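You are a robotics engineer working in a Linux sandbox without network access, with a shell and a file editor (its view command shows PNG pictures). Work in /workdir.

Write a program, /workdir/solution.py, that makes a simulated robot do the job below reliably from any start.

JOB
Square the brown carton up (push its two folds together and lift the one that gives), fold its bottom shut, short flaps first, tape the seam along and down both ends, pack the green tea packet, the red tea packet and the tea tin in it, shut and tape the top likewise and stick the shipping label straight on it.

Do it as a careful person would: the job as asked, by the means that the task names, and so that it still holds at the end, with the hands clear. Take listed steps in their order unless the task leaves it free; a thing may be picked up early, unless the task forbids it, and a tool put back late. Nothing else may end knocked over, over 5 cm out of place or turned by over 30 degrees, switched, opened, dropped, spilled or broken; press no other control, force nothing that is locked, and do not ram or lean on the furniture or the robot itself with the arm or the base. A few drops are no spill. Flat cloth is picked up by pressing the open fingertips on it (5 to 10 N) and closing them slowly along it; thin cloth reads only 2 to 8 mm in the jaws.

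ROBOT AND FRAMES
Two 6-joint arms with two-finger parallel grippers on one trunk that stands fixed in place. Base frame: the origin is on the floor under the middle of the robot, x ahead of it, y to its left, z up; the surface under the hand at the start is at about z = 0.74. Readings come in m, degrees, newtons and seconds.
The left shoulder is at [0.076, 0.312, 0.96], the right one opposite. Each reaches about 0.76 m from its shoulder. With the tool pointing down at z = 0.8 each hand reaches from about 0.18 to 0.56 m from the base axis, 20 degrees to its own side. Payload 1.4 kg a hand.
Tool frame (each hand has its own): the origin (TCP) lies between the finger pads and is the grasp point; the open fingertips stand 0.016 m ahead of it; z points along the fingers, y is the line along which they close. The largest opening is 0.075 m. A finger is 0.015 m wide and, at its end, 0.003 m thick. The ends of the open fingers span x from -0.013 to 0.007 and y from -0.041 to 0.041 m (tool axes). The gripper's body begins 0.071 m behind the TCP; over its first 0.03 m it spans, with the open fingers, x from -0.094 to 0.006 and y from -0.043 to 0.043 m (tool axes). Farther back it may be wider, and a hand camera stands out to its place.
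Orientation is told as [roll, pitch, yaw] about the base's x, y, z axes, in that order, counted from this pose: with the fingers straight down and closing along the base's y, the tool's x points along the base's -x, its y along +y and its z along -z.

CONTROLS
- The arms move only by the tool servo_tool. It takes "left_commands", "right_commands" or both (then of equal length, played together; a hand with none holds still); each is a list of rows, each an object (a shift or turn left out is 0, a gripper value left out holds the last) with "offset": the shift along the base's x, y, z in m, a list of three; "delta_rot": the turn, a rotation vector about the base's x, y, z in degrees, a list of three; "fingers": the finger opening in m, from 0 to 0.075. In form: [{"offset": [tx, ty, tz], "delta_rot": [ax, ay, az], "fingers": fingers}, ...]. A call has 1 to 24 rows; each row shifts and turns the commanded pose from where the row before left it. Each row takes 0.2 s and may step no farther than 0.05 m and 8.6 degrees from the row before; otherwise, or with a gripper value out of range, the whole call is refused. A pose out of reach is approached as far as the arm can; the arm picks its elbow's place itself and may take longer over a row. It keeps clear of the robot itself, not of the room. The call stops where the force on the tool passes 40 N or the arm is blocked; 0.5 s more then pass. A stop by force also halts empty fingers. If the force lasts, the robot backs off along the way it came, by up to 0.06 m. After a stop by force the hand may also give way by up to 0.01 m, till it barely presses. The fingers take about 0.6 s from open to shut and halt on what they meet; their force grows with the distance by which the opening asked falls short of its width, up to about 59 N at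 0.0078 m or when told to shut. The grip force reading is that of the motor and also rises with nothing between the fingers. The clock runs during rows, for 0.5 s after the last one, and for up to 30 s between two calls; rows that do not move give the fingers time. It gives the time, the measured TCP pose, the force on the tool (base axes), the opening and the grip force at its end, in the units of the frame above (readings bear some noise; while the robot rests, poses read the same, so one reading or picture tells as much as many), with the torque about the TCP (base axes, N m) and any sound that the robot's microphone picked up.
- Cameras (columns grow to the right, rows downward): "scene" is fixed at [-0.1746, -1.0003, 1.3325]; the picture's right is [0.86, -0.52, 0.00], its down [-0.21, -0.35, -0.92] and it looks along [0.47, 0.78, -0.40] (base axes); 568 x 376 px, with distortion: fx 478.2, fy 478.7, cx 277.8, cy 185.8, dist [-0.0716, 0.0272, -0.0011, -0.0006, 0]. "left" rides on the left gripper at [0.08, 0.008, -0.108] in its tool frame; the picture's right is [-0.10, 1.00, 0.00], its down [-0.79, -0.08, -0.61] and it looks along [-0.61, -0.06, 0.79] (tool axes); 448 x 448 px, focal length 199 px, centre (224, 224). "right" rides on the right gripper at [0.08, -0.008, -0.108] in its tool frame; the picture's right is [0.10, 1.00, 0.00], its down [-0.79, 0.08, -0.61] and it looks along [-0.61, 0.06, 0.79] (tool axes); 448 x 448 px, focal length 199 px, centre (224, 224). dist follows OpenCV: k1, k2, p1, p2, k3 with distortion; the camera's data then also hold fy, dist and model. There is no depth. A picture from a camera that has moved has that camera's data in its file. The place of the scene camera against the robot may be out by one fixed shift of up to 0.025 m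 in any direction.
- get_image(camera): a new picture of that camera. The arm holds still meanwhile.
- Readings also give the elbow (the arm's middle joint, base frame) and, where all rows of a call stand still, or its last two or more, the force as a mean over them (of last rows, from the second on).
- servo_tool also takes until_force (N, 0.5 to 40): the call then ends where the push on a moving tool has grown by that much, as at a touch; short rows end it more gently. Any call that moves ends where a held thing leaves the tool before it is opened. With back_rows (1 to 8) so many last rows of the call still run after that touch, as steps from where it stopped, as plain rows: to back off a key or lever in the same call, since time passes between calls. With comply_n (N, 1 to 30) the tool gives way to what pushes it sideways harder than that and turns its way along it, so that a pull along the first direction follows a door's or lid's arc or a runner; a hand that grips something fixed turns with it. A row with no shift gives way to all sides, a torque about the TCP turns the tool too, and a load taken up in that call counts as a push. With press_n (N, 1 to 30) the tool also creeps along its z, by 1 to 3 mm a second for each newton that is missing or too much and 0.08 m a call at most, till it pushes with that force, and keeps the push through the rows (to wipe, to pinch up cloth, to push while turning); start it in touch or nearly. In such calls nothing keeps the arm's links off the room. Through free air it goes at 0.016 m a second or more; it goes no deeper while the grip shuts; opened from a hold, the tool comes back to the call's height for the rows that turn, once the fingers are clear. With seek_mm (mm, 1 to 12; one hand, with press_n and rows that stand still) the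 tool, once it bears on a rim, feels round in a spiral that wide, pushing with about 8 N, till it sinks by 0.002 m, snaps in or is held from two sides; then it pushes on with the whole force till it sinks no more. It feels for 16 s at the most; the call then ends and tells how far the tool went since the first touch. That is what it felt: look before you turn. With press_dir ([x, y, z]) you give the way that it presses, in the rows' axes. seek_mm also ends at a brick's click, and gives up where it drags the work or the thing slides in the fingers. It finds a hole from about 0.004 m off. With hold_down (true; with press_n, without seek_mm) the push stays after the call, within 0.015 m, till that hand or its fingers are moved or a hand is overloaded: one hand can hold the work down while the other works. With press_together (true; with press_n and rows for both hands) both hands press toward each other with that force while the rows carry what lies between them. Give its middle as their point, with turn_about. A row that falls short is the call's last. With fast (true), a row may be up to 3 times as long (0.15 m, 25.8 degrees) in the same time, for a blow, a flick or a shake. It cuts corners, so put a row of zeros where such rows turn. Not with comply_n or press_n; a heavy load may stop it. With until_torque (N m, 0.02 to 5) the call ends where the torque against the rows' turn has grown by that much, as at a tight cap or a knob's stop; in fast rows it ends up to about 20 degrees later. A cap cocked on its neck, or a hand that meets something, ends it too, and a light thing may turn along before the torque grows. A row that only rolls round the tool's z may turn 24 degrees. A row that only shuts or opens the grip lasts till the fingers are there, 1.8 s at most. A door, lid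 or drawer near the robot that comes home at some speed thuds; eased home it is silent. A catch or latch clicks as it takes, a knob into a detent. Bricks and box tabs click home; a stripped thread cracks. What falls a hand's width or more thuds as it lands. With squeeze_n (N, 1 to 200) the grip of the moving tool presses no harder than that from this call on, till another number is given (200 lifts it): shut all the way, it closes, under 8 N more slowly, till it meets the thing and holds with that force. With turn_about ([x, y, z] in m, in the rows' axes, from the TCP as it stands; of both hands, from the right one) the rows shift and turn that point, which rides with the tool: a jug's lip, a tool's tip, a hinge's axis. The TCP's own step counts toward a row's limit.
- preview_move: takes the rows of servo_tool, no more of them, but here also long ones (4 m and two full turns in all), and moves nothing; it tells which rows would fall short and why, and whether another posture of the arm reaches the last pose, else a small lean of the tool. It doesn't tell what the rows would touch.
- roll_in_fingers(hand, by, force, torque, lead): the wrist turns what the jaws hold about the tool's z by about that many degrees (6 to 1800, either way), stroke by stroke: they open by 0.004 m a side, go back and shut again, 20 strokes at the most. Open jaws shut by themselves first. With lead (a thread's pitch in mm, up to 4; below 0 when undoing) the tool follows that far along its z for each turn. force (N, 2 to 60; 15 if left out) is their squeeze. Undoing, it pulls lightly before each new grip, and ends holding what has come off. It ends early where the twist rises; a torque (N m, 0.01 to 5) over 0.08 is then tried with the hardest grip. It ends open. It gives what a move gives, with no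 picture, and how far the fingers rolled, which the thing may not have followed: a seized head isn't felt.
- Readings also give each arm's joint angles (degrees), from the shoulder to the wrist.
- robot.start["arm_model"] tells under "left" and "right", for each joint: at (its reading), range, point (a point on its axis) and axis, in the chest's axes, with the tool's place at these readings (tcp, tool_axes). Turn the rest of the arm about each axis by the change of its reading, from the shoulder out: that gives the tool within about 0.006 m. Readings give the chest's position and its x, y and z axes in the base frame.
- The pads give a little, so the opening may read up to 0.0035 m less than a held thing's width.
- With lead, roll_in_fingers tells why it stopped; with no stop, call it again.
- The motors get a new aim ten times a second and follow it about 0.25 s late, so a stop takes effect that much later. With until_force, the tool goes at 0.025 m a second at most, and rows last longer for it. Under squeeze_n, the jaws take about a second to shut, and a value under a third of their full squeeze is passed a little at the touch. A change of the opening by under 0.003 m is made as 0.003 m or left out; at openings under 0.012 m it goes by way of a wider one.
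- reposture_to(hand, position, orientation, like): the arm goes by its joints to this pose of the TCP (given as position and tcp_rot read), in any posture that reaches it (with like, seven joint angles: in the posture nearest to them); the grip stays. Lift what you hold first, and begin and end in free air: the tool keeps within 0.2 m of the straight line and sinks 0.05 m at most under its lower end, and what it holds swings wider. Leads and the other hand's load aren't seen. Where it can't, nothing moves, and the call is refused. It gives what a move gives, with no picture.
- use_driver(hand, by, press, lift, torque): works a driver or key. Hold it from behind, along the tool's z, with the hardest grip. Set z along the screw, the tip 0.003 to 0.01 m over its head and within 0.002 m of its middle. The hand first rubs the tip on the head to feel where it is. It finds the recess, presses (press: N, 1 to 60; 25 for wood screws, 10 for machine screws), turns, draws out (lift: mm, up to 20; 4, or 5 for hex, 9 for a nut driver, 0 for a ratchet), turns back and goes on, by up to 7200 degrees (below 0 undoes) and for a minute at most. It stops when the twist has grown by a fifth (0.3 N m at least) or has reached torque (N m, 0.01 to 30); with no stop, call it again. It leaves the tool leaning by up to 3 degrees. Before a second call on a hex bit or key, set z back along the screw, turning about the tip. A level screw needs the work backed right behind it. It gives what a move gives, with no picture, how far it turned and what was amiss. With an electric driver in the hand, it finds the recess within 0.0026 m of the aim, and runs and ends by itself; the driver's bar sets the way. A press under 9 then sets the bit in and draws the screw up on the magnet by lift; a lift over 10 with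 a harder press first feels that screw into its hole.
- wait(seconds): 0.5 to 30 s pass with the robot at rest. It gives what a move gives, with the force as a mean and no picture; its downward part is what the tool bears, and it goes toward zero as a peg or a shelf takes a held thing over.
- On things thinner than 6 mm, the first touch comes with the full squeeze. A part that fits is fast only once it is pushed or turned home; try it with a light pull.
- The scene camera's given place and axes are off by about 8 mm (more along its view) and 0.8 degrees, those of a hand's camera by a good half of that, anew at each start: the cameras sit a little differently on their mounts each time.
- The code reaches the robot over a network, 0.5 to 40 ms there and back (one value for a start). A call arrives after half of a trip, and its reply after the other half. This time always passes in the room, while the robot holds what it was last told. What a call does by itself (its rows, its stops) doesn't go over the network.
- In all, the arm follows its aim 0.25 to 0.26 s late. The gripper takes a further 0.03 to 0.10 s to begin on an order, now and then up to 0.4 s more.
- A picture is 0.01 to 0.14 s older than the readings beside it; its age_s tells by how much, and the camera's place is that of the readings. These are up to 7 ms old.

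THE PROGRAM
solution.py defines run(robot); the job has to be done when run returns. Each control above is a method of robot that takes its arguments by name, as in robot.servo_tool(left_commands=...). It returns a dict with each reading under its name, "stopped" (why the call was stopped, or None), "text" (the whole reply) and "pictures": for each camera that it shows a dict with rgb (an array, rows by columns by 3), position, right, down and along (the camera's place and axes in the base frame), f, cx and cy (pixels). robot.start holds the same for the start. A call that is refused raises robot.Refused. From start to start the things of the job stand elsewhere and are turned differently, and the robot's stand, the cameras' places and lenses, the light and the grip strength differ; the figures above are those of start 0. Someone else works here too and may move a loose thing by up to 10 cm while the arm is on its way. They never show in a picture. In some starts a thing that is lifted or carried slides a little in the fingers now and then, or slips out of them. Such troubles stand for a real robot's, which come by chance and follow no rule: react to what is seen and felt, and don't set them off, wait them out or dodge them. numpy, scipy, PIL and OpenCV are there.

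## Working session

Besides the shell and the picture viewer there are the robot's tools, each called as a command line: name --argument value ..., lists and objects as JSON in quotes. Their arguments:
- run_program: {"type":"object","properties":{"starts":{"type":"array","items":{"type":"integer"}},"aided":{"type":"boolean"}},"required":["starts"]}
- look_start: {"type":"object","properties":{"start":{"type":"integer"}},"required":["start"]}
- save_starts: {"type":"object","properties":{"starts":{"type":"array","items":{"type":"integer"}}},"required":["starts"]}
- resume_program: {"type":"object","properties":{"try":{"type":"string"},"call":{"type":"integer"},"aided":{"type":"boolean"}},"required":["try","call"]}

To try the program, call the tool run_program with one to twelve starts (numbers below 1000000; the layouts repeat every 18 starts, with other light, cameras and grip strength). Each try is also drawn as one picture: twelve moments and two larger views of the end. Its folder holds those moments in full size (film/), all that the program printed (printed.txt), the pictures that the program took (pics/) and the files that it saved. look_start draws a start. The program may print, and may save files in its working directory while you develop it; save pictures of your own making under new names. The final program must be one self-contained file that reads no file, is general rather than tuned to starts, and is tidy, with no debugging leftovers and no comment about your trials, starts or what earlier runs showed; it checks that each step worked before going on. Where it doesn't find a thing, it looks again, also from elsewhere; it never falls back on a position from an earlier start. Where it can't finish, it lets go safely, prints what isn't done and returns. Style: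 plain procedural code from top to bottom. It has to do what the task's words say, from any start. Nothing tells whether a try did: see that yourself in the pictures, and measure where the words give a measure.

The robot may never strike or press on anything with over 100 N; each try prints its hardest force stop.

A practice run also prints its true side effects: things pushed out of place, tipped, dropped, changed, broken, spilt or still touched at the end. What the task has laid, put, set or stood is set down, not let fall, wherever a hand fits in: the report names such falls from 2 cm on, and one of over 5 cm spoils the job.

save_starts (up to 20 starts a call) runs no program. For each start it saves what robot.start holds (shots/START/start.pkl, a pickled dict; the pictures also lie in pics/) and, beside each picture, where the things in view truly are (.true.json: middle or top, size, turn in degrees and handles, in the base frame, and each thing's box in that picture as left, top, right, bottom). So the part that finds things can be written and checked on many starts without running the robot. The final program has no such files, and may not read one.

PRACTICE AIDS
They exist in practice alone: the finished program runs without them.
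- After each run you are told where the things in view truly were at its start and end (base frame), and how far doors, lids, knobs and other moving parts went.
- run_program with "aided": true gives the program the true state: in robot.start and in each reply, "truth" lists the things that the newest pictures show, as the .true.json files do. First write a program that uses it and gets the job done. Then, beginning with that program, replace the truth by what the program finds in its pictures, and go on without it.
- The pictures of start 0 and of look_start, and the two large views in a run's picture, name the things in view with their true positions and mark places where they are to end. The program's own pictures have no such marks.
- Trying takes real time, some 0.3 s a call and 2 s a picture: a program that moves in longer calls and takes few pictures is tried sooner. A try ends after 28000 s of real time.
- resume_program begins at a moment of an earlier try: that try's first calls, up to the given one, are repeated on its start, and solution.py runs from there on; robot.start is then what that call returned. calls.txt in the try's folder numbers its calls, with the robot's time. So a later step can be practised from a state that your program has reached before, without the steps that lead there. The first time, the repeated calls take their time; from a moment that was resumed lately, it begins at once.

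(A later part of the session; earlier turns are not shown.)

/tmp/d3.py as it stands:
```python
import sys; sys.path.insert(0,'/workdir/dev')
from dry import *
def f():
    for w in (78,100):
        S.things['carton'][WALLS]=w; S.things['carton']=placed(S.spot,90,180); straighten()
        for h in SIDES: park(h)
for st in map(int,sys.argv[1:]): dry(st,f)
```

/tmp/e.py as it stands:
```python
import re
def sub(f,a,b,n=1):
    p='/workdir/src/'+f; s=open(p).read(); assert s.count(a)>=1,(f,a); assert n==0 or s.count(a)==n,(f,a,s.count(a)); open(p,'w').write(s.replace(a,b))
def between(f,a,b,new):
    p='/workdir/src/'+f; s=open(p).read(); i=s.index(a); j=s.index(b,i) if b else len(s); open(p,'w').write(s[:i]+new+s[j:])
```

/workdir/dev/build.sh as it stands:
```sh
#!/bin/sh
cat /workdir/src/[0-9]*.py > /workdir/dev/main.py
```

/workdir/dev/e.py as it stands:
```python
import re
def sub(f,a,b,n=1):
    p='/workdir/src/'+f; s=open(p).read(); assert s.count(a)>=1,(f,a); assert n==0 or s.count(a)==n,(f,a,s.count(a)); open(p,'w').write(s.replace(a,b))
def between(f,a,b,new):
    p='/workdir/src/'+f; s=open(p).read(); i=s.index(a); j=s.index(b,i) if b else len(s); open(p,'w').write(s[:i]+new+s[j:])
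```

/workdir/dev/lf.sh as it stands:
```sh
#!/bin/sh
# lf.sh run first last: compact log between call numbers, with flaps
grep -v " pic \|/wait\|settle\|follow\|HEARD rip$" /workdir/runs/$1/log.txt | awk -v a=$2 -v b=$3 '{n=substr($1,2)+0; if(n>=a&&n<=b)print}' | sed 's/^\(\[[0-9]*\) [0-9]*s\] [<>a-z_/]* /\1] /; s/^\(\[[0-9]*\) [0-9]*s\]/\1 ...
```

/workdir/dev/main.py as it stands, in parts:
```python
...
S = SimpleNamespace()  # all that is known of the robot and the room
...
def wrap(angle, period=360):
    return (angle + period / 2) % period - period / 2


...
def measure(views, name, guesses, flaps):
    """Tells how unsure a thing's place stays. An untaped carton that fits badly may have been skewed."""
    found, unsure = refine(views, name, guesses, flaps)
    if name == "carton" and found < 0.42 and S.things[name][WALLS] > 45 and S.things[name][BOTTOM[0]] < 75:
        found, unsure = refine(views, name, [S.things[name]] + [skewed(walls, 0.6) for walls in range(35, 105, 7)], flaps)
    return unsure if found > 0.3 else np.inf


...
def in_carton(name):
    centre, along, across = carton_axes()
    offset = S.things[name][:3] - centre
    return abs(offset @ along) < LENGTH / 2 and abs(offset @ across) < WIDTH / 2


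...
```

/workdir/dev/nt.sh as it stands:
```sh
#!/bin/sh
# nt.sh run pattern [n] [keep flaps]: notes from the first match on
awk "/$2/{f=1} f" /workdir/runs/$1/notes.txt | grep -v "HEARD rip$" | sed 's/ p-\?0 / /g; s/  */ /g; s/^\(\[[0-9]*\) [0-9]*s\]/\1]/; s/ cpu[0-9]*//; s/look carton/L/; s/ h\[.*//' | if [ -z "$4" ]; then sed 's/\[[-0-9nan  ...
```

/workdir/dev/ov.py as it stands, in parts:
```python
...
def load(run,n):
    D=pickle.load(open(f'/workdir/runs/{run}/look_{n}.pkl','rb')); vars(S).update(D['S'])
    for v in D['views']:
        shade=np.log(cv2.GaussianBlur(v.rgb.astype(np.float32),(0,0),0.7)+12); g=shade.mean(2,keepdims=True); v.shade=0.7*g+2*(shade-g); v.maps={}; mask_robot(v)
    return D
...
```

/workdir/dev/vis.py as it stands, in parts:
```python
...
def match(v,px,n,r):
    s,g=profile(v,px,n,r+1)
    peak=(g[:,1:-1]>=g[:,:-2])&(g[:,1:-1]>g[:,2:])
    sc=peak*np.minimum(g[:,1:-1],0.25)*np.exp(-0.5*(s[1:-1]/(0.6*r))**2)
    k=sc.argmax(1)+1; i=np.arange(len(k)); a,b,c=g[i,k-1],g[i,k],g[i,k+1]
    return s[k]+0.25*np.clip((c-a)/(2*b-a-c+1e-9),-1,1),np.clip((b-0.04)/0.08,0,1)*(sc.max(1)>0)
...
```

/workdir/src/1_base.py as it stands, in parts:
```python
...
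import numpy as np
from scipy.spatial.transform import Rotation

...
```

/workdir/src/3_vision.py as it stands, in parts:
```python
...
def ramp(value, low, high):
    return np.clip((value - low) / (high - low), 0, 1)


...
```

```bash
cd /workdir; python dev/ov.py 076_start85:553,076_start85:584,076_start77:601 2>&1 | cut -c1-150; cat src/3_vision.py
```

```text
076_start85:553 inf (333 -86 740) r0 p0 y-0.2 TRUE (378 -297 793) r0 p-0 y98.1 w89.9 [90 90 90 nan|0 1 -0 nan]
076_start85:584 0.0007498115984506754 (342 -91 738) r0 p0 y-10.0 TRUE (378 -297 793) r0 p-0 y98.1 w89.9 [90 90 90 nan|0 1 -0 nan]
076_start77:601 0.0006332748043946846 (381 78 748) r0 p0 y4.2 TRUE (418 -211 792) r0 p0 y100.3 w88.1 [nan nan nan nan|1 1 -0 -2]
# ---------------------------------------------------------------- pictures

def camera_pose(view, calibration):
    errors = calibration[SLOTS[view.camera]]
    if view.camera == "scene":
        return view.given[0] + errors[:3], turn(errors[3:]) @ view.given[1]
    _, tcp, axes = arm(view.camera, view.joints, errors)
    place, frame = S.mount[view.camera]
    return tcp + axes @ (place + errors[11:14]), axes @ turn(errors[14:]) @ frame


def place_camera(view):
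    """Sets a picture's eye and axes from the calibration and the picture's own small error."""
    eye, axes = camera_pose(view, S.calibration)
    view.eye, view.axes = eye + view.error[:3], turn(view.error[3:]) @ axes


def camera_slopes(view):
    """How the camera's place and turn change with the calibration."""
    eye, axes = camera_pose(view, S.calibration)
    slopes = np.zeros((6, 40))
    for k in range(40)[SLOTS[view.camera]]:
        moved, turned = camera_pose(view, S.calibration + 1e-4 * np.eye(40)[k])
        slopes[:, k] = np.r_[moved - eye, turn_between(axes, turned)] / 1e-4
    return slopes


def project(view, points):
    local = (points - view.eye) @ view.axes
    depth = np.maximum(local[..., 2], 0.01)
    x, y, lens = local[..., 0] / depth, local[..., 1] / depth, view.lens
    if lens.get("dist") is not None:
        k1, k2, p1, p2, k3 = lens["dist"]
        square = np.minimum(x * x + y * y, 2)
        scale = 1 + square * (k1 + square * (k2 + square * k3))
        x, y = (x * scale + 2 * p1 * x * y + p2 * (square + 2 * x * x), y * scale + p1 * (square + 2 * y * y) + 2 * p2 * x * y)
    return np.stack([lens["f"] * x + lens["cx"] - 0.5, lens.get("fy", lens["f"]) * y + lens["cy"] - 0.5], -1)


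def pixel(image, places, *layer):
    x = np.clip(places[..., 0] + 0.5, 0, image.shape[1] - 1).astype(int)
    y = np.clip(places[..., 1] + 0.5, 0, image.shape[0] - 1).astype(int)
    return image[(y, x) + layer]


def mask_robot(view):
    """Marks the part of a picture that shows neither arm."""
    free = np.zeros(view.rgb.shape[:2], np.uint8)
    free[4:-4, 4:-4] = 1
    for hand, (joints, opening) in view.arms.items():
        if hand == view.camera:
            _, tcp, axes = arm(hand, joints)
            finger = np.array([(0.009, -0.002, 0.019), (0.009, 0.006, 0.019), (-0.011, -0.002, 0.019), (0.012, 0.026, -0.052),
                               (0.012, 0.026, -0.07), (0.012, -0.002, -0.07), (-0.07, -0.002, -0.07)]) + opening / 2 * Y
            for side in (-1, 1):
                cv2.fillConvexPoly(free, cv2.convexHull(project(view, tcp + finger * [1, side, 1] @ axes.T).astype(np.int32)), 0)
            continue
        balls = arm_balls(hand, joints, opening)
        balls = np.vstack([balls[:HAND_BALLS], balls[-LINK_BALLS:], [np.r_[FEET[hand] - k * Z, 0.05] for k in (-0.03, 0.02, 0.08)]])
        for ball, place in zip(balls, project(view, balls[:, :3])):
            depth = (ball[:3] - view.eye) @ view.axes[:, 2]
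            if depth > 0.04:
                cv2.circle(free, (int(place[0]), int(place[1])), int(view.lens["f"] * (ball[3] + 0.006) / depth), 0, -1)
    view.free = free > 0


def make_view(camera, picture):
    rgb = picture["rgb"] if camera == "scene" else picture["rgb"][:290]
    shade = np.log(cv2.GaussianBlur(rgb.astype(np.float32), (0, 0), 0.7) + 12)
    grey = shade.mean(2, keepdims=True)
    axes = Rotation.from_matrix(np.array([picture[k] for k in ("right", "down", "along")]).T).as_matrix()
    view = SimpleNamespace(camera=camera, rgb=rgb, lens=picture, given=(np.array(picture["position"]), axes),
                           shade=0.7 * grey + 2 * (shade - grey), error=np.zeros(6), maps={},
                           arms={hand: (read_joints(hand), S.reply[hand + "_finger_gap"]) for hand in SIDES})
    if camera != "scene":
        tcp, tool = reading(camera)
        place, frame = S.mount.setdefault(camera, (tool.T @ (view.given[0] - tcp), tool.T @ axes))
        view.joints = solve(camera, view.given[0] - axes @ frame.T @ place, axes @ frame.T, NOMINAL)[0]
    place_camera(view)
    mask_robot(view)
    return view


def snap(camera):
    return make_view(camera, S.robot.get_image(camera=camera)["pictures"][camera])


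def in_field(hand, points):
    """Whether a hand's camera points at one of these points."""
    eye, axes = camera_pose(SimpleNamespace(camera=hand, joints=read_joints(hand)), S.calibration)
    x, y, z = ((points - eye) @ axes).T
    return np.any((np.abs(x) < 1.2 * z) & (y > -1.2 * z) & (y < 0.4 * z))


def ramp(value, low, high):
    return np.clip((value - low) / (high - low), 0, 1)


def colour_map(view, colour):
    """How well each pixel fits a colour, from 0 to 1."""
    if colour not in view.maps:
        hue, depth, light = cv2.split(cv2.cvtColor(cv2.blur(view.rgb.astype(np.float32) / 255, (3, 3)), cv2.COLOR_RGB2HSV))
        if colour == "black":
            fits = ramp(light, 0.45, 0.3) * ramp(depth, 0.6, 0.45)
        elif colour == "white":
            fits = ramp(light, 0.45, 0.65) * ramp(depth, 0.25, 0.15)
        else:
            middle, width, least = {"card": (32, 12, 0.3), "tape": (30, 12, 0.6), "yellow": (53, 10, 0.42),
                                    "red": (0, 14, 0.35), "green": (130, 35, 0.3)}[colour]
            fits = ramp(np.abs(wrap(hue - middle)), width + 4, width - 4) * ramp(depth, least - 0.08, least + 0.08) * ramp(light, 0.1, 0.2)
        view.maps[colour] = fits.astype(np.float16)
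    return view.maps[colour]


def edge_map(view, blur):
    """How near each pixel is to an edge, from 0 to 255, for eight directions of the edge."""
    if blur not in view.maps:
        across, down = (cv2.Sobel(view.shade, cv2.CV_32F, k, 1 - k, scale=0.25) for k in (1, 0))
        rise = [np.linalg.norm(swing(down, -across, 22.5 * k), axis=2).astype(np.float32) for k in range(8)]
        reach = np.ones((int(blur) // 2 * 2 + 1,) * 2, np.uint8)
        edges = [(255 * ramp(rise[k] - 2 * rise[k - 4], 0.03, 0.13)).astype(np.uint8) for k in range(8)]
        view.maps[blur] = np.dstack([cv2.GaussianBlur(cv2.dilate(edge, reach), (0, 0), blur / 2) for edge in edges])
    return view.maps[blur]


def normals(view, points, directions):
    places = project(view, points)
    return places, unit((project(view, points + 0.001 * directions) - places)[..., ::-1] * [-1, 1] + 1e-9)


def edge_steps(view, places, normal, reach):
    """The picture's contrast along each normal, at every half pixel within reach."""
    steps = np.arange(-reach - 1, reach + 1.1, 0.5)
    line = places[:, None] + steps[:, None] * normal[:, None]
    shade = sum(cv2.remap(view.shade, (line + k * normal[:, None, ::-1] * [1, -1]).astype(np.float32), None,
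                          cv2.INTER_LINEAR, borderMode=cv2.BORDER_REPLICATE) for k in (-1.5, 0, 1.5)) / 3
    return steps[2:-2], np.linalg.norm(shade[:, 4:] - shade[:, :-4], axis=2)


def match_edges(view, points, directions, reach):
    """The pixels from each point to the picture's edge, their weights, and pixels per m moved."""
    places, normal = normals(view, points, directions)
    steps, contrast = edge_steps(view, places, normal, reach + 1)
    before, middle, after = contrast[:, :-2], contrast[:, 1:-1], contrast[:, 2:]
    merit = (middle >= before) * (middle > after) * np.minimum(middle, 0.25) * np.exp(-1.4 * (steps[1:-1] / reach) ** 2)
    best = np.arange(len(points)), merit.argmax(1)
    miss = steps[1:-1][best[1]] + np.clip((after - before)[best] / ((2 * middle - before - after)[best] + 1e-9), -1, 1) / 4
    weight = ramp(middle[best], 0.04, 0.12) * (merit[best] > 0) / (1 + (miss / (0.35 * reach)) ** 2)
    slopes = np.stack([((project(view, points + 1e-4 * axis) - places) * normal).sum(1) / 1e-4 for axis in EYE], 1)
    return miss, weight, slopes


def in_sight(view, points, solids):
    sight = pixel(view.free, project(view, points))
    sight[sight] = ~hidden(view.eye, points[sight], solids + ROBOT_BODY)
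    return sight


# ---------------------------------------------------------------- finding things

def features(view, solids, blockers, most=120):
    """The edge points that a picture should show, and points inside the solids by colour."""
    points, directions = outline(solids)
    shown = np.flatnonzero(~hidden(view.eye, points, solids + blockers))
    shown = shown[::len(shown) // most + 1]
    patches = {}
    for s in solids:
        if s.colour:
            inner = s.centre + (rim(s.half, s.round)[:, :3] * 0.75) @ s.axes.T
            patches[s.colour] = np.vstack([patches.get(s.colour, inner[:0]), inner[~hidden(view.eye, inner, blockers + [b for b in solids if b.colour != s.colour])]])
    return points[shown], directions[shown], {colour: p[::len(p) * 3 // most + 1] for colour, p in patches.items() if len(p)}


def evidence(view, feature, pivot, moves, blur):
    """How well a picture bears each move (shift and turn about a pivot) of the features out."""
    points, directions, patches = feature
    turns = np.swapaxes(turn(moves[:, 3:]), 1, 2).astype(np.float32)
    shifts = (pivot + moves[:, None, :3]).astype(np.float32)
    places, normal = normals(view, (points - pivot) @ turns + shifts, directions @ turns)
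    direction = np.round(heading(normal) / 22.5 - 4).astype(int) % 8
    score = ((pixel(edge_map(view, blur), places, direction) / 255 - 0.25) * pixel(view.free, places)).sum(1) / max(len(points), 40)
    for colour, inner in patches.items():
        places = project(view, (inner - pivot) @ turns + shifts)
        score += ((pixel(colour_map(view, colour), places) - 0.45) * pixel(view.free, places)).sum(1) / max(len(inner), 15) / len(patches)
    return score


def anneal(score, moves, fine):
    """The best move: tries the given ones, then ever closer round the best of them."""
    random = np.random.default_rng(0)
    for blur, scale, keep in ((8, 4, 24), (6, 2, 12), (4, 1, 6), (2, 0.5, 3), (2, 0, 1)):
        scores = np.concatenate([score(part, blur) for part in np.array_split(moves, len(moves) // 500 + 1)])
        best = moves[np.argsort(-scores)[:keep]]
        moves = np.vstack([best, np.repeat(best, 12 + 120 // keep, 0) + scale * fine * random.normal(size=(keep * (12 + 120 // keep), 6))])
    return best[0], scores.max()


def search(views, name, reach, twist):
    """Looks for a thing on the table, within a reach and a turn of where it is thought to be."""
    state = S.things[name]
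    blockers = all_solids([name]) + ROBOT_BODY if np.max(reach) < 0.05 else []
    shown = [(view, features(view, solids_of(name), blockers)) for view in views]
    moves = np.random.default_rng(0).uniform(-1, 1, (int(300 + 12000 * np.max(reach)), 6)) * np.r_[reach * np.ones(2), 0, 0, 0, twist]
    moves[0] = 0
    move, score = anneal(lambda moves, blur: sum(evidence(view, feature, state[:3], moves, blur) for view, feature in shown),
                         moves, np.array([0.0025, 0.0025, 0, 0, 0, min(twist / 4, 2)]))
    state[:6] += move
    return score


def align(view, slack=0):
    """Turns and shifts a picture's camera till the known things fit; they may be off by `slack`."""
    view.error = np.zeros(6)
    place_camera(view)
    slopes = camera_slopes(view)
    spread = slopes @ np.linalg.inv(S.information) @ slopes.T + np.diag(PICTURE_DOUBT ** 2 + [slack ** 2, slack ** 2, 0, 0, 0, 0])
    shown = [features(view, solids_of(name), all_solids([name]), 70) for name in S.things]
    moves = np.random.default_rng(0).multivariate_normal(np.zeros(6), spread, 1500)
    view.error = -anneal(lambda moves, blur: sum(evidence(view, feature, view.eye, moves, blur) for feature in shown),
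                         moves, np.minimum(np.sqrt(np.diag(spread)) / 4, [0.0015] * 3 + [0.3] * 3))[0]
    place_camera(view)
    mask_robot(view)


PICTURE_DOUBT = np.array([0.0012] * 3 + [0.22] * 3)


def fit(views, doubts, reaches=(4, 3, 3, 2, 2), learn=False):
    """Fits things to the pictures' edges; `doubts` tells how far off each one's state may be.

    Gives for each thing the share of its edges that was found and how unsure its state stays.
    With `learn` the calibration keeps what the pictures tell about it."""
    free = [(name, k) for name, doubt in doubts.items() for k in np.flatnonzero(doubt)]
    first = 40 + len(free)
    size = first + 6 * len(views)
    calibration = S.calibration.copy()
    for view in views:
        eye, axes = camera_pose(view, calibration)
        view.error = np.r_[view.eye - eye, turn_between(axes, view.axes)]
    offset = np.r_[np.zeros(first), np.concatenate([view.error for view in views])]
    slopes = [camera_slopes(view) for view in views]
    for reach in reaches:
        doubt = [[doubts[name][k] for name, k in free]]
        for view in views:
            stray = np.sqrt(1 + np.mean((view.error / PICTURE_DOUBT) ** 2) / 2)
            doubt.append(PICTURE_DOUBT * (0.1 if view.camera == "scene" else stray))
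        normal = np.diag(np.r_[np.zeros(40), np.concatenate(doubt) ** -2.0])
        normal[:40, :40] = S.information
        pull = -normal @ offset
        solids, found = all_solids(), {}
        for view in views:
            place_camera(view)
        for name in doubts:
            points, directions = outline(solids_of(name))
            columns = [40 + i for i, (owner, _) in enumerate(free) if owner == name]
            motion = np.zeros((len(points), 3, len(columns)))
            for i, k in enumerate(np.flatnonzero(doubts[name])):
                nudged = S.things[name] + 1e-4 * np.eye(len(S.things[name]))[k]
                motion[:, :, i] = (outline(solids_of(name, nudged))[0] - points) / 1e-4
            weights = [np.zeros(5)]
            for i, view in enumerate(views):
                sight = in_sight(view, points, solids)
                if sight.any():
                    miss, weight, slope = match_edges(view, points[sight], directions[sight], reach)
                    camera = -np.hstack([slope, np.radians(np.cross(points[sight] - view.eye, slope))])
                    rows = np.hstack([camera @ slopes[i], np.einsum("ni,nik->nk", slope, motion[sight]), camera])
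                    used = np.r_[0:40, columns, first + 6 * i:first + 6 * i + 6].astype(int)
                    normal[np.ix_(used, used)] += rows.T @ (weight[:, None] * rows)
                    pull[used] += rows.T @ (weight * miss)
                    weights.append(weight)
            found[name] = np.concatenate(weights).mean()
        step = np.linalg.solve(normal, pull)
        offset += step
        S.calibration = calibration + offset[:40]
        for (name, k), change in zip(free, step[40:]):
            S.things[name][k] += change
        for view, error in zip(views, offset[first:].reshape(-1, 6)):
            view.error = error
    for view in views:
        place_camera(view)
    spread = np.linalg.inv(normal)
    unsure = {name: np.zeros(len(doubt)) for name, doubt in doubts.items()}
    for i, (name, k) in enumerate(free):
        unsure[name][k] = np.sqrt(spread[40 + i, 40 + i])
    if learn:
        S.information = np.linalg.inv(spread[:40, :40] + np.diag((0.02 * CALIBRATION_DOUBT) ** 2))
    else:
        S.calibration = calibration
    return found, unsure


def calibrate_mount(hand, views):
    """Finds how a hand's camera sits from the edges of its own fingers."""
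    lines = np.array([[(7, 2.6, 16), (8.5, 6.4, -12.1)], [(8.5, 6.4, -12.1), (9.8, 22.5, -53.5)], [(-7.2, 0, 13.3), (-33.1, 0, -24.4)]]) / 1000
    share = np.linspace(0.1, 0.9, 16)[:, None, None]
    finger = (lines[:, 0] + share * (lines[:, 1] - lines[:, 0])).reshape(-1, 3) + views[0].arms[hand][1] / 2 * Y
    points = np.vstack([finger, finger * [1, -1, 1]])
    directions = np.tile(unit(lines[:, 1] - lines[:, 0]), (32, 1)) * np.repeat([[1, 1, 1], [1, -1, 1]], 48, 0)
    slots = slice(SLOTS[hand].start + 11, SLOTS[hand].stop)
    errors, prior = np.zeros(6), np.diag(CALIBRATION_DOUBT[slots] ** -2)
    for reach in (40, 15, 4, 3, 2, 2):
        eye, axes = S.mount[hand][0] + errors[:3], turn(errors[3:]) @ S.mount[hand][1]
        views = [SimpleNamespace(shade=view.shade, lens=view.lens, eye=eye, axes=axes) for view in views]
        matches = [match_edges(view, points, directions, reach) for view in views]
        rows = -np.hstack([matches[0][2], np.radians(np.cross(points - eye, matches[0][2]))])
        if reach > 4:
            contrast = np.mean([np.minimum(edge_steps(view, *normals(view, points, directions), reach)[1], 0.4) for view in views], 0)
            shifts = np.random.default_rng(0).normal(size=(6000, 3)) * reach * 0.00016
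            steps = np.clip(2 * (shifts @ rows[:, :3].T + reach) + 0.5, 0, 4 * reach).astype(int)
            errors[:3] += shifts[cv2.blur(contrast, (9, 1))[np.arange(len(points)), steps].mean(1).argmax()]
        else:
            normal = prior + np.mean([rows.T @ (weight[:, None] * rows) for _, weight, _ in matches], 0)
            errors += np.linalg.solve(normal, np.mean([rows.T @ (weight * miss) for miss, weight, _ in matches], 0) - prior @ errors)
    S.calibration[slots] = errors
    S.information[slots, slots] = np.linalg.inv(np.linalg.inv(normal) + np.diag([0.0006 ** 2] * 3 + [0.2 ** 2] * 3))
```

View /workdir/pics/a.png

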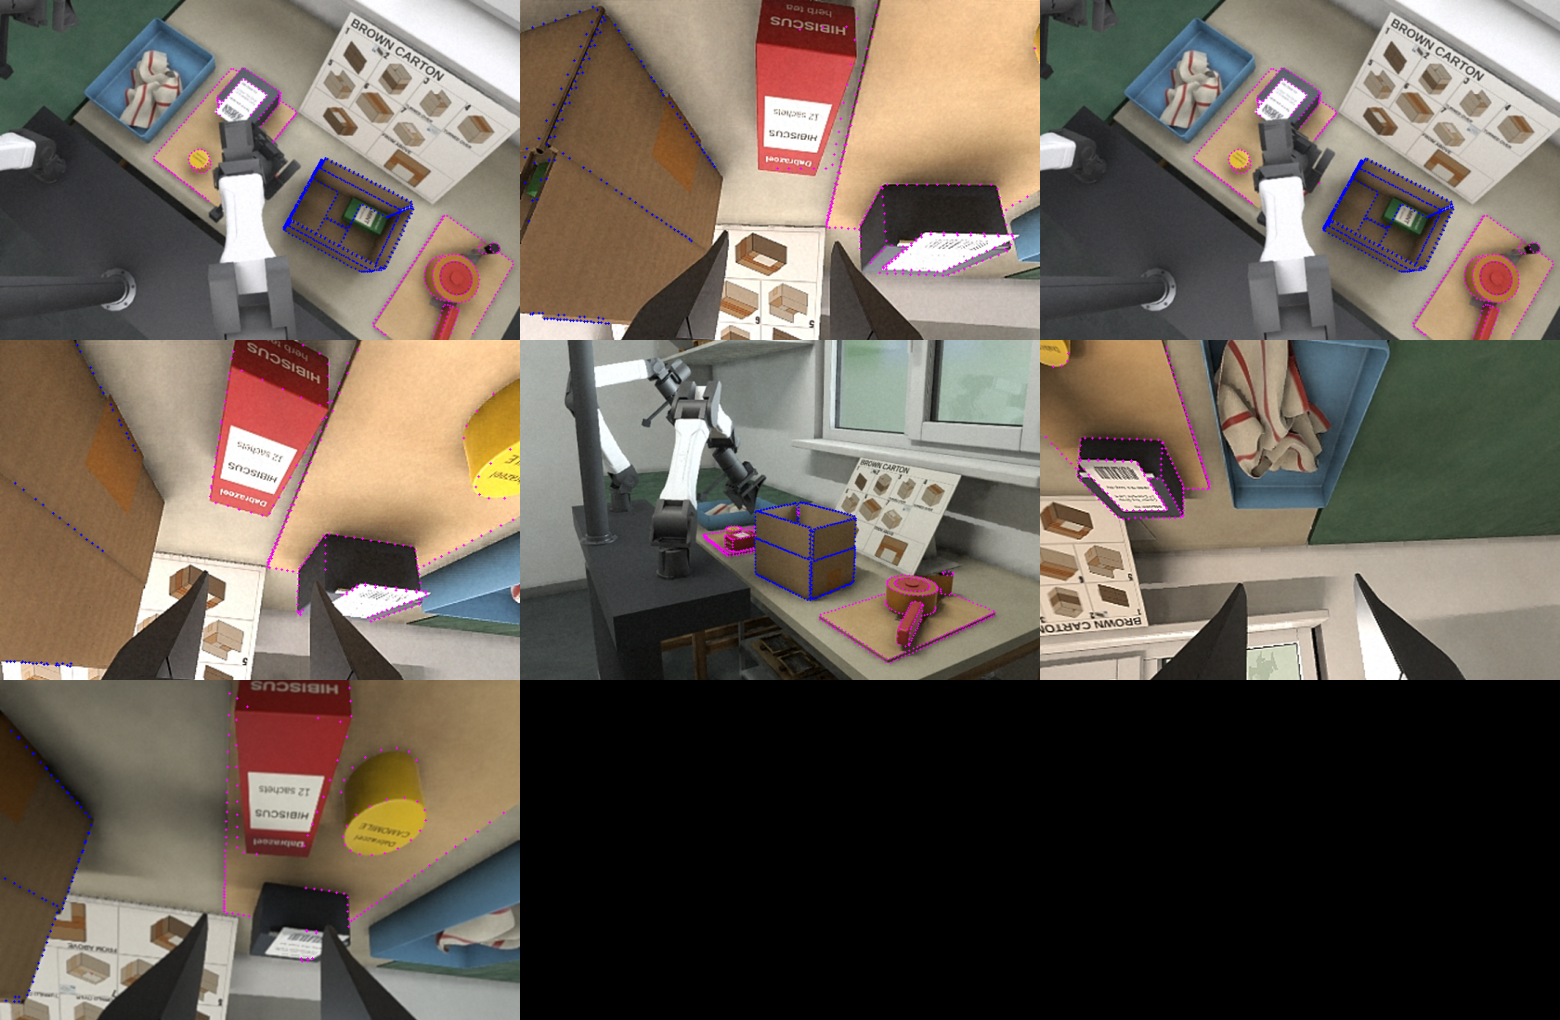

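```bash
cd /workdir; cat > dev/tv.py <<'EOF'
"""offline test of looks at the tea: tv.py part(0/1) runs..."""
import sys,glob,re,pickle,numpy as np,os,time
sys.path.insert(0,'/workdir/dev')
import main as M
from main import *
from ov import load
part=int(sys.argv[1]); out=[]
for run in sorted(r for p in sys.argv[2:] for r in glob.glob(f'/workdir/runs/{p}*'))[part::2]:
    rn=os.path.basename(run); rows=[]
    for l in open(run+'/notes.txt'):
        m=re.match(r'\[(\d+) \d+s\]   look ((?:red|green) tea packet|tea tin) (\S+) (\w+) .* TRUE \((\S+) (\S+) (\S+)\) y(\S+) t(\d+)',l)
        if not m or int(m[9])>5: continue
        D=load(rn,m[1]); name=m[2]
        if in_carton(name): continue
        t=time.time(); r=measure(D['views'],*D['a']); s=S.things[name]
        rows.append((m[1],name,m[4],r,s[0]*1000-float(m[5]),s[1]*1000-float(m[6]),0 if 'tin' in name else wrap(s[5]-float(m[8])-90,180)))
    good=np.array([r[4:6] for r in rows if r[3]<0.002]); 
    if not len(good): continue
    med=np.median(good,0); bad=[]
    for r in rows:
        e=np.array(r[4:6])-med
        if r[3]==np.inf or (r[3]<0.002 and (np.abs(e).max()>3 or abs(r[6])>2.2)): bad.append('%s:%s:%s:%s(%.0f,%.0f,%.0f)'%(r[0],r[1][:3],r[2],'inf' if r[3]==np.inf else '',*e,r[6]))
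    print(rn,len(rows),med.round(),' '.join(bad),flush=True)
EOF
time (python dev/tv.py 0 072 076 > /tmp/o1 2>&1 & python dev/tv.py 1 072 076 > /tmp/o2 2>&1; wait); cat /tmp/o1 /tmp/o2 | cut -c1-330; grep -n "packet\|tea tin" src/2_things.py
```

```text
072_start54 7 [-7.  3.] 501:gre:sr:(-3,-3,4) 629:tea:slr:(4,0,0)
072_start56 7 [ 8. -6.] 698:red:sr:(0,-2,-4)
072_start58 6 [ 5. -0.] 651:red:sr:(-1,-2,-4)
072_start60 6 [-8. -1.] 
072_start67 9 [7. 1.] 568:red:sr:(-3,-5,-5)
076_start74 7 [ 9. -3.] 607:red:sr:(0,-2,-4)
076_start77 5 [5. 2.] 601:red:slr:(-1,-3,-5)
076_start82 9 [-9. -2.] 
076_start84 7 [-7.  5.] 
076_start86 7 [-2. -1.] 
076_start88 9 [-11.  -2.] 585:red:s:inf(-1,-1,1) 634:tea:sr:inf(6,21,0)
072_start55 6 [ 3. -4.] 
072_start57 8 [-4.  3.] 
072_start61 11 [ 2. -2.] 651:tea:sr:(1,5,0)
072_start63 9 [12. -2.] 
076_start81 15 [11.  1.] 501:gre:slr:(1,-4,-4) 516:gre:slr:(-18,6,-2) 521:gre:slr:inf(-8,-0,-1) 694:tea:sl:(1,-4,0)
076_start85 20 [ 4. -1.] 447:gre:sr:(-0,1,-5) 553:red:sr:inf(-9,5,9) 560:red:sr:inf(-8,3,6) 567:red:sr:inf(-8,4,7) 574:red:sr:(-7,11,8) 580:red:sr:(5,9,12) 588:red:sr:inf(-9,10,3) 595:red:sr:(-8,11,8)
076_start87 8 [-6. -1.] 592:red:slr:(-1,1,3)
076_start89 7 [-0. -1.] 571:red:sr:(1,-3,-5)
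10:ITEMS = ("green tea packet", "red tea packet", "tea tin")
11:GRIPPED = {"green tea packet": 0.051, "red tea packet": 0.051, "tea tin": 0.049, "tape gun": 0.021, "label": 0}  # the fingers' gap
19:    "green tea packet": [box((-0.0475, -0.026, 0), (0.0475, 0.026, 0.04), "green")],
20:    "red tea packet": [box((-0.0475, -0.026, 0), (0.0475, 0.026, 0.04), "red")],
21:    "tea tin": [disc(0, 0, 0, 0.041, 0.025, "yellow")],
real	1m9.441s
user	2m4.339s
sys	0m6.786s
```

```bash
cd /workdir; python - <<'EOF'
import sys; sys.path.insert(0,'/workdir/dev')
from e import *
sub('3_vision.py','''ramp(light, 0.1, 0.2)
''','''ramp(light, 0.1, 0.2)
            if colour in ("red", "green"):  # the white print on the packets counts too
                fits = np.maximum(fits, binary_fill_holes(fits > 0.3) & (fits <= 0.3))
''')
EOF
head -12 src/1_base.py
```

```text
"""Sets a flat carton up, tapes its bottom, packs the tea, tapes its top and labels it.

Lengths are in m, angles in degrees, forces in N, places in the base frame. The things are
found by fitting their edges to the pictures, and the same fit calibrates the arms and the
cameras. The carton's own axes are `along` (its length, to the left), `across` (its width,
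away from the robot) and up.
"""
import re
from collections import namedtuple
from functools import lru_cache
from types import SimpleNamespace
```

```bash
cd /workdir; sed -n 12,18p src/1_base.py; sed -i 's/^from scipy.spatial.transform import Rotation/from scipy.ndimage import binary_fill_holes\nfrom scipy.spatial.transform import Rotation/' src/1_base.py; sh dev/build.sh;  (python dev/tv.py 0 072 076 > /tmp/o1 2>&1 & python dev/tv.py 1 072 076 > /tmp/o2 2>&1; wait); cat /tmp/o1 /tmp/o2 | cut -c1-330 | grep '('
```

```text
import cv2
import numpy as np
from scipy.spatial.transform import Rotation

X, Y, Z = EYE = np.eye(3)
TABLE = 0.74
072_start54 7 [-7.  3.] 501:gre:sr:(-3,-3,4) 629:tea:slr:(4,0,0)
076_start88 9 [-10.  -2.] 585:red:s:inf(-1,-1,1) 634:tea:sr:inf(6,21,0)
072_start61 11 [ 1. -2.] 651:tea:sr:(1,5,0)
076_start81 15 [11.  0.] 694:tea:sl:(1,-3,0)
```

```bash
cd /workdir; python dev/ov.py 072_start54:501,076_start88:634,072_start61:651 2>&1 | cut -c1-100; sh dev/nt.sh 076_start88 "step 10" 8 | cut -c1-150
```

```text
072_start54:501 0.0017258185610817029 (369 246 748) r0 p0 y2.9 TRUE (419 -202 792) r-0 p-0 y98.1 w88
076_start88:634 inf (327 183 748) r0 p0 y-7.3 TRUE (423 -210 792) r0 p-0 y98.4 w89.7 [90 90 90 nan|0
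072_start61:651 0.0014703770741034841 (293 119 744) r0 p0 y2.3 TRUE (373 -248 792) r0 p0 y95.8 w87.7
[628] === step 10 pack the tea tin
[631] L 0.7 sr 0.41 (413 -212 792) r0 y98.3 w89.9  TRUE (423 -210 792) r0 y98.4 w89.7 
[634] look tea tin inf sr 0.01 (327 183 748) r0 y-7.3 TRUE (332 164 768) y-87.0 t0
[637] look tea tin 1.0 srl 0.60 (321 161 747) r0 y-7.3 TRUE (332 164 768) y-87.0 t0
[642] look tea tin 1.0 sr 0.58 (324 162 746) r0 y-7.3 TRUE (332 164 768) y-87.0 t0
[654] L 0.7 sr 0.46 (412 -211 792) r0 y98.4 w89.7  TRUE (423 -210 792) r0 y98.4 w89.7 
[671] let go at (382 -146 747) r0 y98.4
[675] look tea tin 1.0 sr 0.64 (382 -146 746) r0 y98.4 TRUE (392 -144 768) y-21.0 t0
```

View /workdir/pics/a.png

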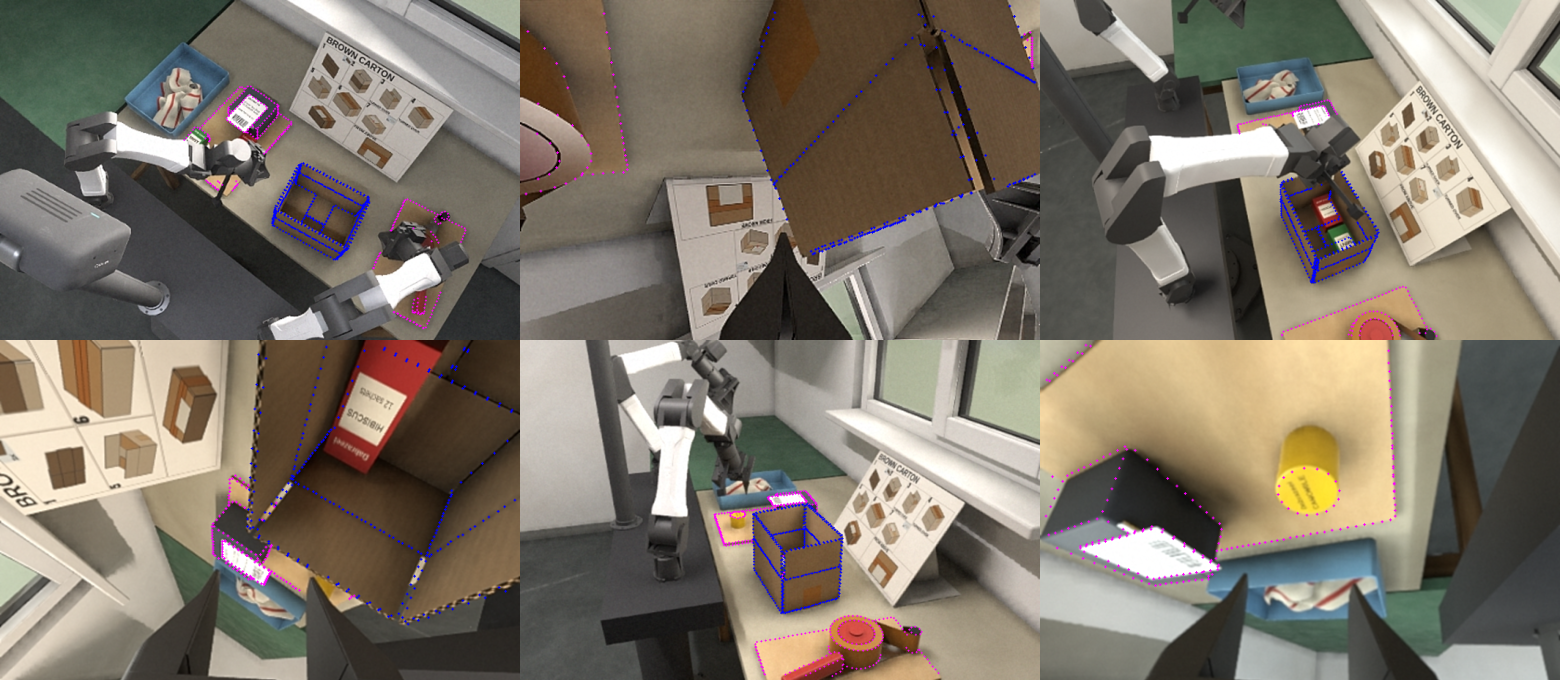

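```bash
cd /workdir; sh dev/nt.sh 076_start83 "step 6" 60 | cut -c1-190 | grep -v "HEARD rip$"
```

```text
[251] === step 6 tape the bottom
[255] L 1.0 slr 0.55 (424 -152 865) r180 y93.1 w88.0  TRUE (434 -150 866) r180 y92.8 w87.5 
[261] L 0.6 slr 0.51 (424 -153 865) r180 y92.9 w87.6  TRUE (434 -150 866) r180 y92.8 w87.5 
[277] L 0.6 slr 0.50 (429 -232 865) r180 y121.7 w87.7  TRUE (437 -232 866) r180 y120.6 w87.5 
[280] look tape gun 1.8 sl 0.56 (683 -607 777) r0 y-2.8 TRUE (552 -546 777) y-3.0 t0
[285] look tape gun 1.0 slr 0.60 (685 -605 777) r0 y-2.1 TRUE (552 -546 777) y-3.0 t0
[297] let go at (694 -528 777) r0 y32.9
[302] look tape gun 0.9 slr 0.55 (692 -525 776) r0 y33.6 TRUE (551 -560 777) y33.0 t0
[308] look tape gun 0.7 slr 0.59 (691 -528 777) r0 y33.5 TRUE (551 -560 777) y33.0 t0
[324] L 1.0 slr 0.56 (426 -236 865) r180 y121.1 w88.2  TRUE (437 -232 866) r180 y120.6 w87.5 
[324] grip tape gun [187. 30. 61.] (505 -407 960) r82 p63 y-66.6 TRUE (511 -387 1109) y-65.0 t87
[358] SHORT right hand : row 1 (row 1: the arm would meet the other arm; short by 0.006 m and 3.0 degrees)
[359] SHORT right hand : row 1 (row 1: the arm would meet the other arm; short by 0.016 m and 2.0 degrees)
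[360] SHORT right hand : row 1 (row 1: the arm would meet the other arm; short by 0.007 m and 0.0 degrees)
[361] SHORT right hand : row 1 (row 1: the arm would meet the other arm; short by 0.006 m and 0.0 degrees)
[362] SHORT right hand : row 1 (row 1: the arm would meet the other arm; short by 0.006 m and 0.0 degrees)
[363] SHORT right hand : row 1 (row 1: the arm would meet the other arm; short by 0.006 m and 0.0 degrees)
[364] SHORT right hand : row 1 (row 1: the arm would meet the other arm; short by 0.007 m and 0.0 degrees)
[365] SHORT right hand : row 1 (row 1: the arm would meet the other arm; short by 0.006 m and 0.0 degrees)
[366] SHORT right hand : row 1 (row 1: the arm would meet the other arm; short by 0.006 m and 0.0 degrees)
[366] PRINT Could not tape the bottom: the roller does not find the carton's far end.
[367] SHORT right hand : row 1 (row 1: the arm would meet the other arm; short by 0.004 m and 0.0 degrees)
[368] SHORT right hand : row 1 (row 1: the arm would meet the other arm; short by 0.006 m and 0.0 degrees)
[372] L 1.1 slr 0.55 (423 -234 865) r180 y120.6 w88.3  TRUE (434 -227 866) r180 y120.8 w87.4 
[372] grip tape gun [187. 31. 60.] (368 -132 928) r91 p40 y-59.2 TRUE (337 -63 1060) y-56.0 t92
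[373] SHORT right hand : row 2 (row 2: the arm would meet the other arm; short by 0.006 m and 0.0 degrees)
[374] PRINT Could not tape the bottom: row 1 steps farther than a row can; nothing moved.
[380] L 1.1 slr 0.54 (426 -233 865) r180 y122.2 w87.7  TRUE (438 -227 866) r180 y121.8 w87.4 
[380] grip tape gun [185. 32. 59.] (298 -159 936) r72 p50 y-74.1 TRUE (308 -99 1077) y-72.0 t80
[381] HEARD snap
[386] L 1.1 slr 0.50 (427 -232 865) r180 y122.5 w88.2  TRUE (438 -227 866) r180 y121.8 w87.4 
[386] grip tape gun [186. 29. 64.] (520 -400 971) r89 p62 y-60.0 TRUE (520 -381 1121) y-60.0 t89
[419] SHORT right hand : row 2 (row 2: the arm would meet the other arm; short by 0.003 m and 2.0 degrees)
[430] HEARD snap, rip, snap
[439] look gun board 1.7 sr 0.77 (544 -551 739) r0 y-2.8 TRUE ?
[439] grip tape gun [177. 32. 78.] (685 -541 832) r4 p6 y31.8 TRUE (548 -569 848) y31.0 t6
[444] PRINT Could not tape the bottom: something is in the right hand's way.
[444] FAILED
[445] end (447 -242 866) r180 y124.7 w87.4 
```

```bash
cd /workdir; sh dev/nt.sh 076_start76 "step 6" 70 | cut -c1-190 | grep -v "HEARD rip$"
```

```text
[419] === step 6 tape the bottom
[423] L 0.7 slr 0.56 (485 -301 865) r180 y92.8 w87.4  TRUE (480 -299 866) r180 y92.6 w87.4 
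[423] adapt 19.6
[429] L 0.8 slr 0.55 (485 -301 865) r180 y93.1 w87.3  TRUE (480 -299 866) r180 y92.6 w87.4 
[445] L 0.7 slr 0.52 (483 -300 865) r180 y121.2 w87.8  TRUE (477 -298 866) r180 y121.0 w87.8 
[448] look tape gun 4.8 sl 0.63 (734 -747 777) r0 y3.6 TRUE ?
[448] adapt 12.8
[453] look tape gun 2.0 slr 0.45 (750 -757 778) r0 y1.2 TRUE (584 -703 777) y1.0 t0
[456] look tape gun 0.9 slrr 0.54 (737 -751 776) r0 y1.7 TRUE (584 -703 777) y1.0 t0
[456] adapt 11.2
[461] look tape gun 1.9 slr 0.46 (745 -749 774) r0 y2.6 TRUE (584 -703 777) y1.0 t0
[468] PRINT Could not tape the bottom: something is in the right hand's way.
[473] L 0.7 sl 0.56 (483 -300 865) r180 y120.8 w88.1  TRUE (477 -298 866) r180 y121.0 w87.8 
[476] L 0.7 sl 0.56 (483 -300 865) r180 y120.8 w88.0  TRUE (477 -298 866) r180 y121.0 w87.8 
[480] look tape gun 2.3 slr 0.46 (763 -757 775) r0 y1.2 TRUE (588 -703 777) y1.0 t0
[480] adapt 73.2
[485] look tape gun 2.2 slr 0.42 (759 -754 772) r0 y1.1 TRUE (588 -703 777) y1.0 t0
[488] look tape gun 1.0 slrr 0.55 (739 -752 777) r0 y1.8 TRUE (588 -703 777) y1.0 t0
[488] adapt 12.6
[493] look tape gun 1.6 slr 0.60 (738 -752 777) r0 y1.5 TRUE (588 -703 777) y1.0 t0
[505] let go at (671 -678 777) r0 y11.5
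[510] look tape gun 0.7 slr 0.46 (677 -675 772) r0 y12.5 TRUE (510 -655 777) y11.0 t0
[515] look tape gun 1.1 slr 0.40 (668 -678 774) r0 y12.0 TRUE (510 -655 777) y11.0 t0
[525] let go at (646 -638 774) r0 y22.0
[530] look tape gun 1.1 slr 0.44 (646 -633 772) r0 y22.8 TRUE (483 -639 777) y22.0 t0
[536] look tape gun 0.7 slr 0.58 (641 -634 776) r0 y22.9 TRUE (483 -639 777) y22.0 t0
[553] L 0.8 slr 0.57 (482 -300 865) r180 y121.4 w88.2  TRUE (477 -298 866) r180 y121.0 w87.8 
[553] grip tape gun [193. 29. 61.] (554 -474 957) r83 p63 y-67.7 TRUE (547 -453 1108) y-66.0 t87
[595] HEARD snap
[596] PRINT Could not tape the bottom: the left hand cannot reach.
[602] L 0.8 slr 0.52 (496 -306 865) r180 y125.0 w89.1  TRUE (492 -302 866) r180 y126.9 w87.9 
[602] grip tape gun [187. 32. 61.] (395 -164 974) r86 p58 y-61.5 TRUE (377 -132 1122) y-60.0 t88
[608] L 0.8 slr 0.52 (495 -304 865) r180 y127.3 w88.8  TRUE (492 -302 866) r180 y126.9 w87.9 
[608] grip tape gun [190. 34. 62.] (597 -457 973) r90 p65 y-55.3 TRUE (584 -446 1124) y-54.0 t91
[615] PRINT Could not tape the bottom: the right hand cannot reach.
[617] FAILED
[618] end (492 -302 866) r180 y126.8 w87.9 
```

```bash
cd /workdir; cat dev/d3.py; sh dev/lf.sh 076_start83 344 368 n 170; ls runs/076_start83/film; sh dev/lf.sh 076_start76 461 470 n 170;  sh dev/lf.sh 076_start76 583 598 n 170
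```

```text
"""d3.py RUN nextstep last: dry run from a saved state"""
import sys; sys.path.insert(0,'/workdir/dev')
from dry import *
import glob,os
VERB[0]=int(os.environ.get('V',0))
for run in sys.argv[3:]:
    A,B=int(sys.argv[1]),int(sys.argv[2]); fs=glob.glob(f'/workdir/runs/{run}/state_*_{A}.pkl')
    if not fs: continue
    D=pickle.load(open(fs[0],'rb'))['S']
    def f():
        for k,v in D.items():
            if k not in('sent','joints','bias','trend','aim','opening','push'): setattr(S,k,v)
        for h in SIDES: resume_from_reading(h)
        for k,(n,s) in enumerate(STEPS):
            if A<=k<=B: OUT.append('#%d'%k); s()
    dry(int(run.split('start')[1])%18,f)
[344] r [-12 24 -4]/5 [3 -2 2] g22 (435 -228 866) r180 y121.0 w87.4  (462 -275 1079) y-45.0 t92
[345] r [-2 7 -4]/1 [3 -1 3] g22 (435 -228 866) r180 y121.0 w87.4  (452 -259 1080) y-51.0 t92
[346] l [-4 7 1]/2 [0 -1 -3] (434 -227 866) r180 y120.8 w87.4  (451 -258 1080) y-50.0 t92
[348] l [-2 1 -6]/2 [6 -4 0] (434 -227 866) r180 y120.8 w87.4  (451 -258 1080) y-50.0 t92
[352] l [0 3 1]/1 [2 3 17] (434 -228 866) r180 y120.9 w87.4  (451 -258 1080) y-50.0 t92
[353] r [-3 13 -4]/2 [2 1 5] g22 (434 -228 866) r180 y120.8 w87.4  (421 -205 1081) y-52.0 t92
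[354] r [0 6 -4]/1 [-1 -1 4] g22 (433 -228 866) r180 y120.7 w87.4  (393 -161 1076) y-55.0 t92
[355] r [0 4 -4]/1 [0 -1 4] g22 (433 -228 866) r180 y120.7 w87.4  (365 -115 1067) y-57.0 t91
[356] r [1 -2 -3]/0 [0 -3 1] g22 (433 -228 866) r180 y120.7 w87.4  (348 -87 1060) y-58.0 t91
[357] r [0 1 -1]/0 [0 -3 -2] g22 (433 -228 866) r180 y120.7 w87.4  (338 -69 1057) y-57.0 t91
[358] ## SHORT right hand : row 1 (row 1: the arm would meet the other arm; short by 0.006 m and 3.0 degrees)
[358] r [5 -8 3]/2 [0 -3 -2] g22 (433 -228 866) r180 y120.7 w87.4  (338 -69 1057) y-57.0 t91
[359] ## SHORT right hand : row 1 (row 1: the arm would meet the other arm; short by 0.016 m and 2.0 degrees)
[359] r [8 -13 18]/2 [0 -3 -2] g22 (433 -228 866) r180 y120.7 w87.4  (338 -68 1057) y-57.0 t91
[360] ## SHORT right hand : row 1 (row 1: the arm would meet the other arm; short by 0.007 m and 0.0 degrees)
[360] r [11 -18 18]/2 [0 -4 -2] g22 (433 -228 866) r180 y120.7 w87.4  (338 -68 1057) y-57.0 t91
[361] ## SHORT right hand : row 1 (row 1: the arm would meet the other arm; short by 0.006 m and 0.0 degrees)
[361] r [14 -22 18]/2 [-1 -4 -2] g22 (433 -228 866) r180 y120.7 w87.4  (338 -68 1057) y-57.0 t91
[362] ## SHORT right hand : row 1 (row 1: the arm would meet the other arm; short by 0.006 m and 0.0 degrees)
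[362] r [17 -28 18]/2 [0 -2 -2] g22 (433 -228 866) r180 y120.7 w87.4  (338 -68 1057) y-57.0 t91
[363] ## SHORT right hand : row 1 (row 1: the arm would meet the other arm; short by 0.006 m and 0.0 degrees)
[363] r [20 -33 18]/2 [0 -3 -2] g22 (433 -228 866) r180 y120.7 w87.4  (338 -68 1057) y-57.0 t91
[364] ## SHORT right hand : row 1 (row 1: the arm would meet the other arm; short by 0.007 m and 0.0 degrees)
[364] r [23 -38 18]/2 [0 -3 -2] g22 (433 -228 866) r180 y120.7 w87.4  (338 -68 1057) y-57.0 t91
[365] ## SHORT right hand : row 1 (row 1: the arm would meet the other arm; short by 0.006 m and 0.0 degrees)
[365] r [26 -43 18]/2 [-1 -2 -2] g22 (433 -228 866) r180 y120.7 w87.4  (338 -68 1057) y-57.0 t91
[366] ## SHORT right hand : row 1 (row 1: the arm would meet the other arm; short by 0.006 m and 0.0 degrees)
[366] r [29 -48 18]/2 [0 -3 -1] g22 (433 -228 866) r180 y120.8 w87.4  (338 -68 1057) y-57.0 t91
[366] ## PRINT Could not tape the bottom: the roller does not find the carton's far end.
[367] ## SHORT right hand : row 1 (row 1: the arm would meet the other arm; short by 0.004 m and 0.0 degrees)
[367] l [0 0 2]/1 [-4 3 10] r [-2 10 -3]/3 [0 -1 -7] g22 (433 -228 866) r180 y120.8 w87.4  (337 -64 1057) y-56.0 t92
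[368] ## SHORT right hand : row 1 (row 1: the arm would meet the other arm; short by 0.006 m and 0.0 degrees)
[368] l [4 3 1]/2 [-3 2 6] r [-1 2 3]/0 [0 0 -8] g22 (434 -228 866) r180 y120.8 w87.4  (337 -63 1060) y-56.0 t92
00_0s.png
01_43s.png
02_77s.png
03_145s.png
04_205s.png
05_285s.png
06_376s.png
07_444s.png
08_486s.png
09_573s.png
10_623s.png
11_673s.png
[461] ## look tape gun 1.9 slr 0.46 (745 -749 774) r0 y2.6 TRUE (584 -703 777) y1.0 t0
[462] r [-2 5 4]/1 [-2 2 1] g56 (477 -298 866) r180 y121.0 w87.8 
[466] r [-2 0 -2]/0 [-1 -1 2] g56 (477 -298 866) r180 y121.0 w87.8 
[467] r [0 -2 -2]/0 [-2 2 1] g56 (477 -298 866) r180 y121.0 w87.8 
[468] r [4 1 13]/2 [-6 4 7] g56 (477 -298 866) r180 y121.0 w87.8 
[468] ## PRINT Could not tape the bottom: something is in the right hand's way.
[469] r [-6 0 30]/2 [0 -1 -3] g56 (477 -298 866) r180 y121.0 w87.8 
[470] r [-2 -1 52]/0 [0 -1 -2] g56 (477 -298 866) r180 y121.0 w87.8 
[583] r [1 1 -5]/0 [0 0 6] g22 (478 -299 866) r180 y120.8 w87.9  (385 -144 1060) y-57.0 t89
[584] r [-9 9 -19]/3 [1 0 -2] g22 (478 -299 866) r180 y120.8 w87.9  (371 -123 1043) y-58.0 t88
[585] r [-1 -13 -7]/3 [0 -1 -2] g22 (478 -299 866) r180 y120.8 w87.9  (366 -122 1040) y-58.0 t88
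[586] r [-1 -5 -7]/1 [0 -1 0] g22 (478 -299 866) r180 y120.8 w87.9  (364 -115 1029) y-58.0 t89
[587] r [-2 -13 -3]/3 [0 5 -3] g22 (478 -299 866) r180 y120.8 w87.9  (364 -120 1027) y-59.0 t88
[588] r [4 -14 2]/1 [-2 3 -1] g22 (480 -300 866) r180 y121.7 w87.9  (369 -123 1024) y-58.0 t89
[589] r [6 -9 -2]/0 [-1 8 -4] g22 (489 -302 866) r180 y125.4 w87.9  (375 -128 1020) y-57.0 t89
[590] r [7 -4 -2]/1 [-1 7 -3] g22 (491 -303 866) r180 y126.5 w87.9  (378 -132 1021) y-56.0 t89
[591] r [3 -2 -4]/1 [-4 4 -2] g22 (491 -303 866) r180 y126.5 w87.9  (377 -129 1004) y-56.0 t89
[592] r [4 -2 1]/1 [-4 4 0] g22 (491 -303 866) r180 y126.5 w87.9  (375 -126 996) y-56.0 t89
[593] r [2 -3 0]/0 [-3 3 -2] g22 (491 -303 866) r180 y126.5 w87.9  (374 -126 988) y-56.0 t89
[594] r [6 -1 4]/1 [-2 4 -6] g22 (491 -303 866) r180 y126.5 w87.9  (384 -139 1003) y-56.0 t90
[595] ## HEARD snap
[595] r [5 -3 3]/1 [-2 4 -6] g22 (491 -303 866) r180 y126.5 w87.9  (393 -156 1012) y-56.0 t90
[596] r [0 -8 -4]/1 [-2 -3 -8] g22 (491 -303 866) r180 y126.5 w87.9  (377 -132 1122) y-59.0 t89
[596] ## PRINT Could not tape the bottom: the left hand cannot reach.
[597] l [-5 16 8]/8 [0 -1 -2] (492 -302 866) r180 y126.8 w87.9  (377 -133 1122) y-60.0 t88
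[598] l [-4 29 42]/1 [6 -5 0] (492 -302 866) r180 y126.9 w87.9  (377 -132 1122) y-60.0 t88
```

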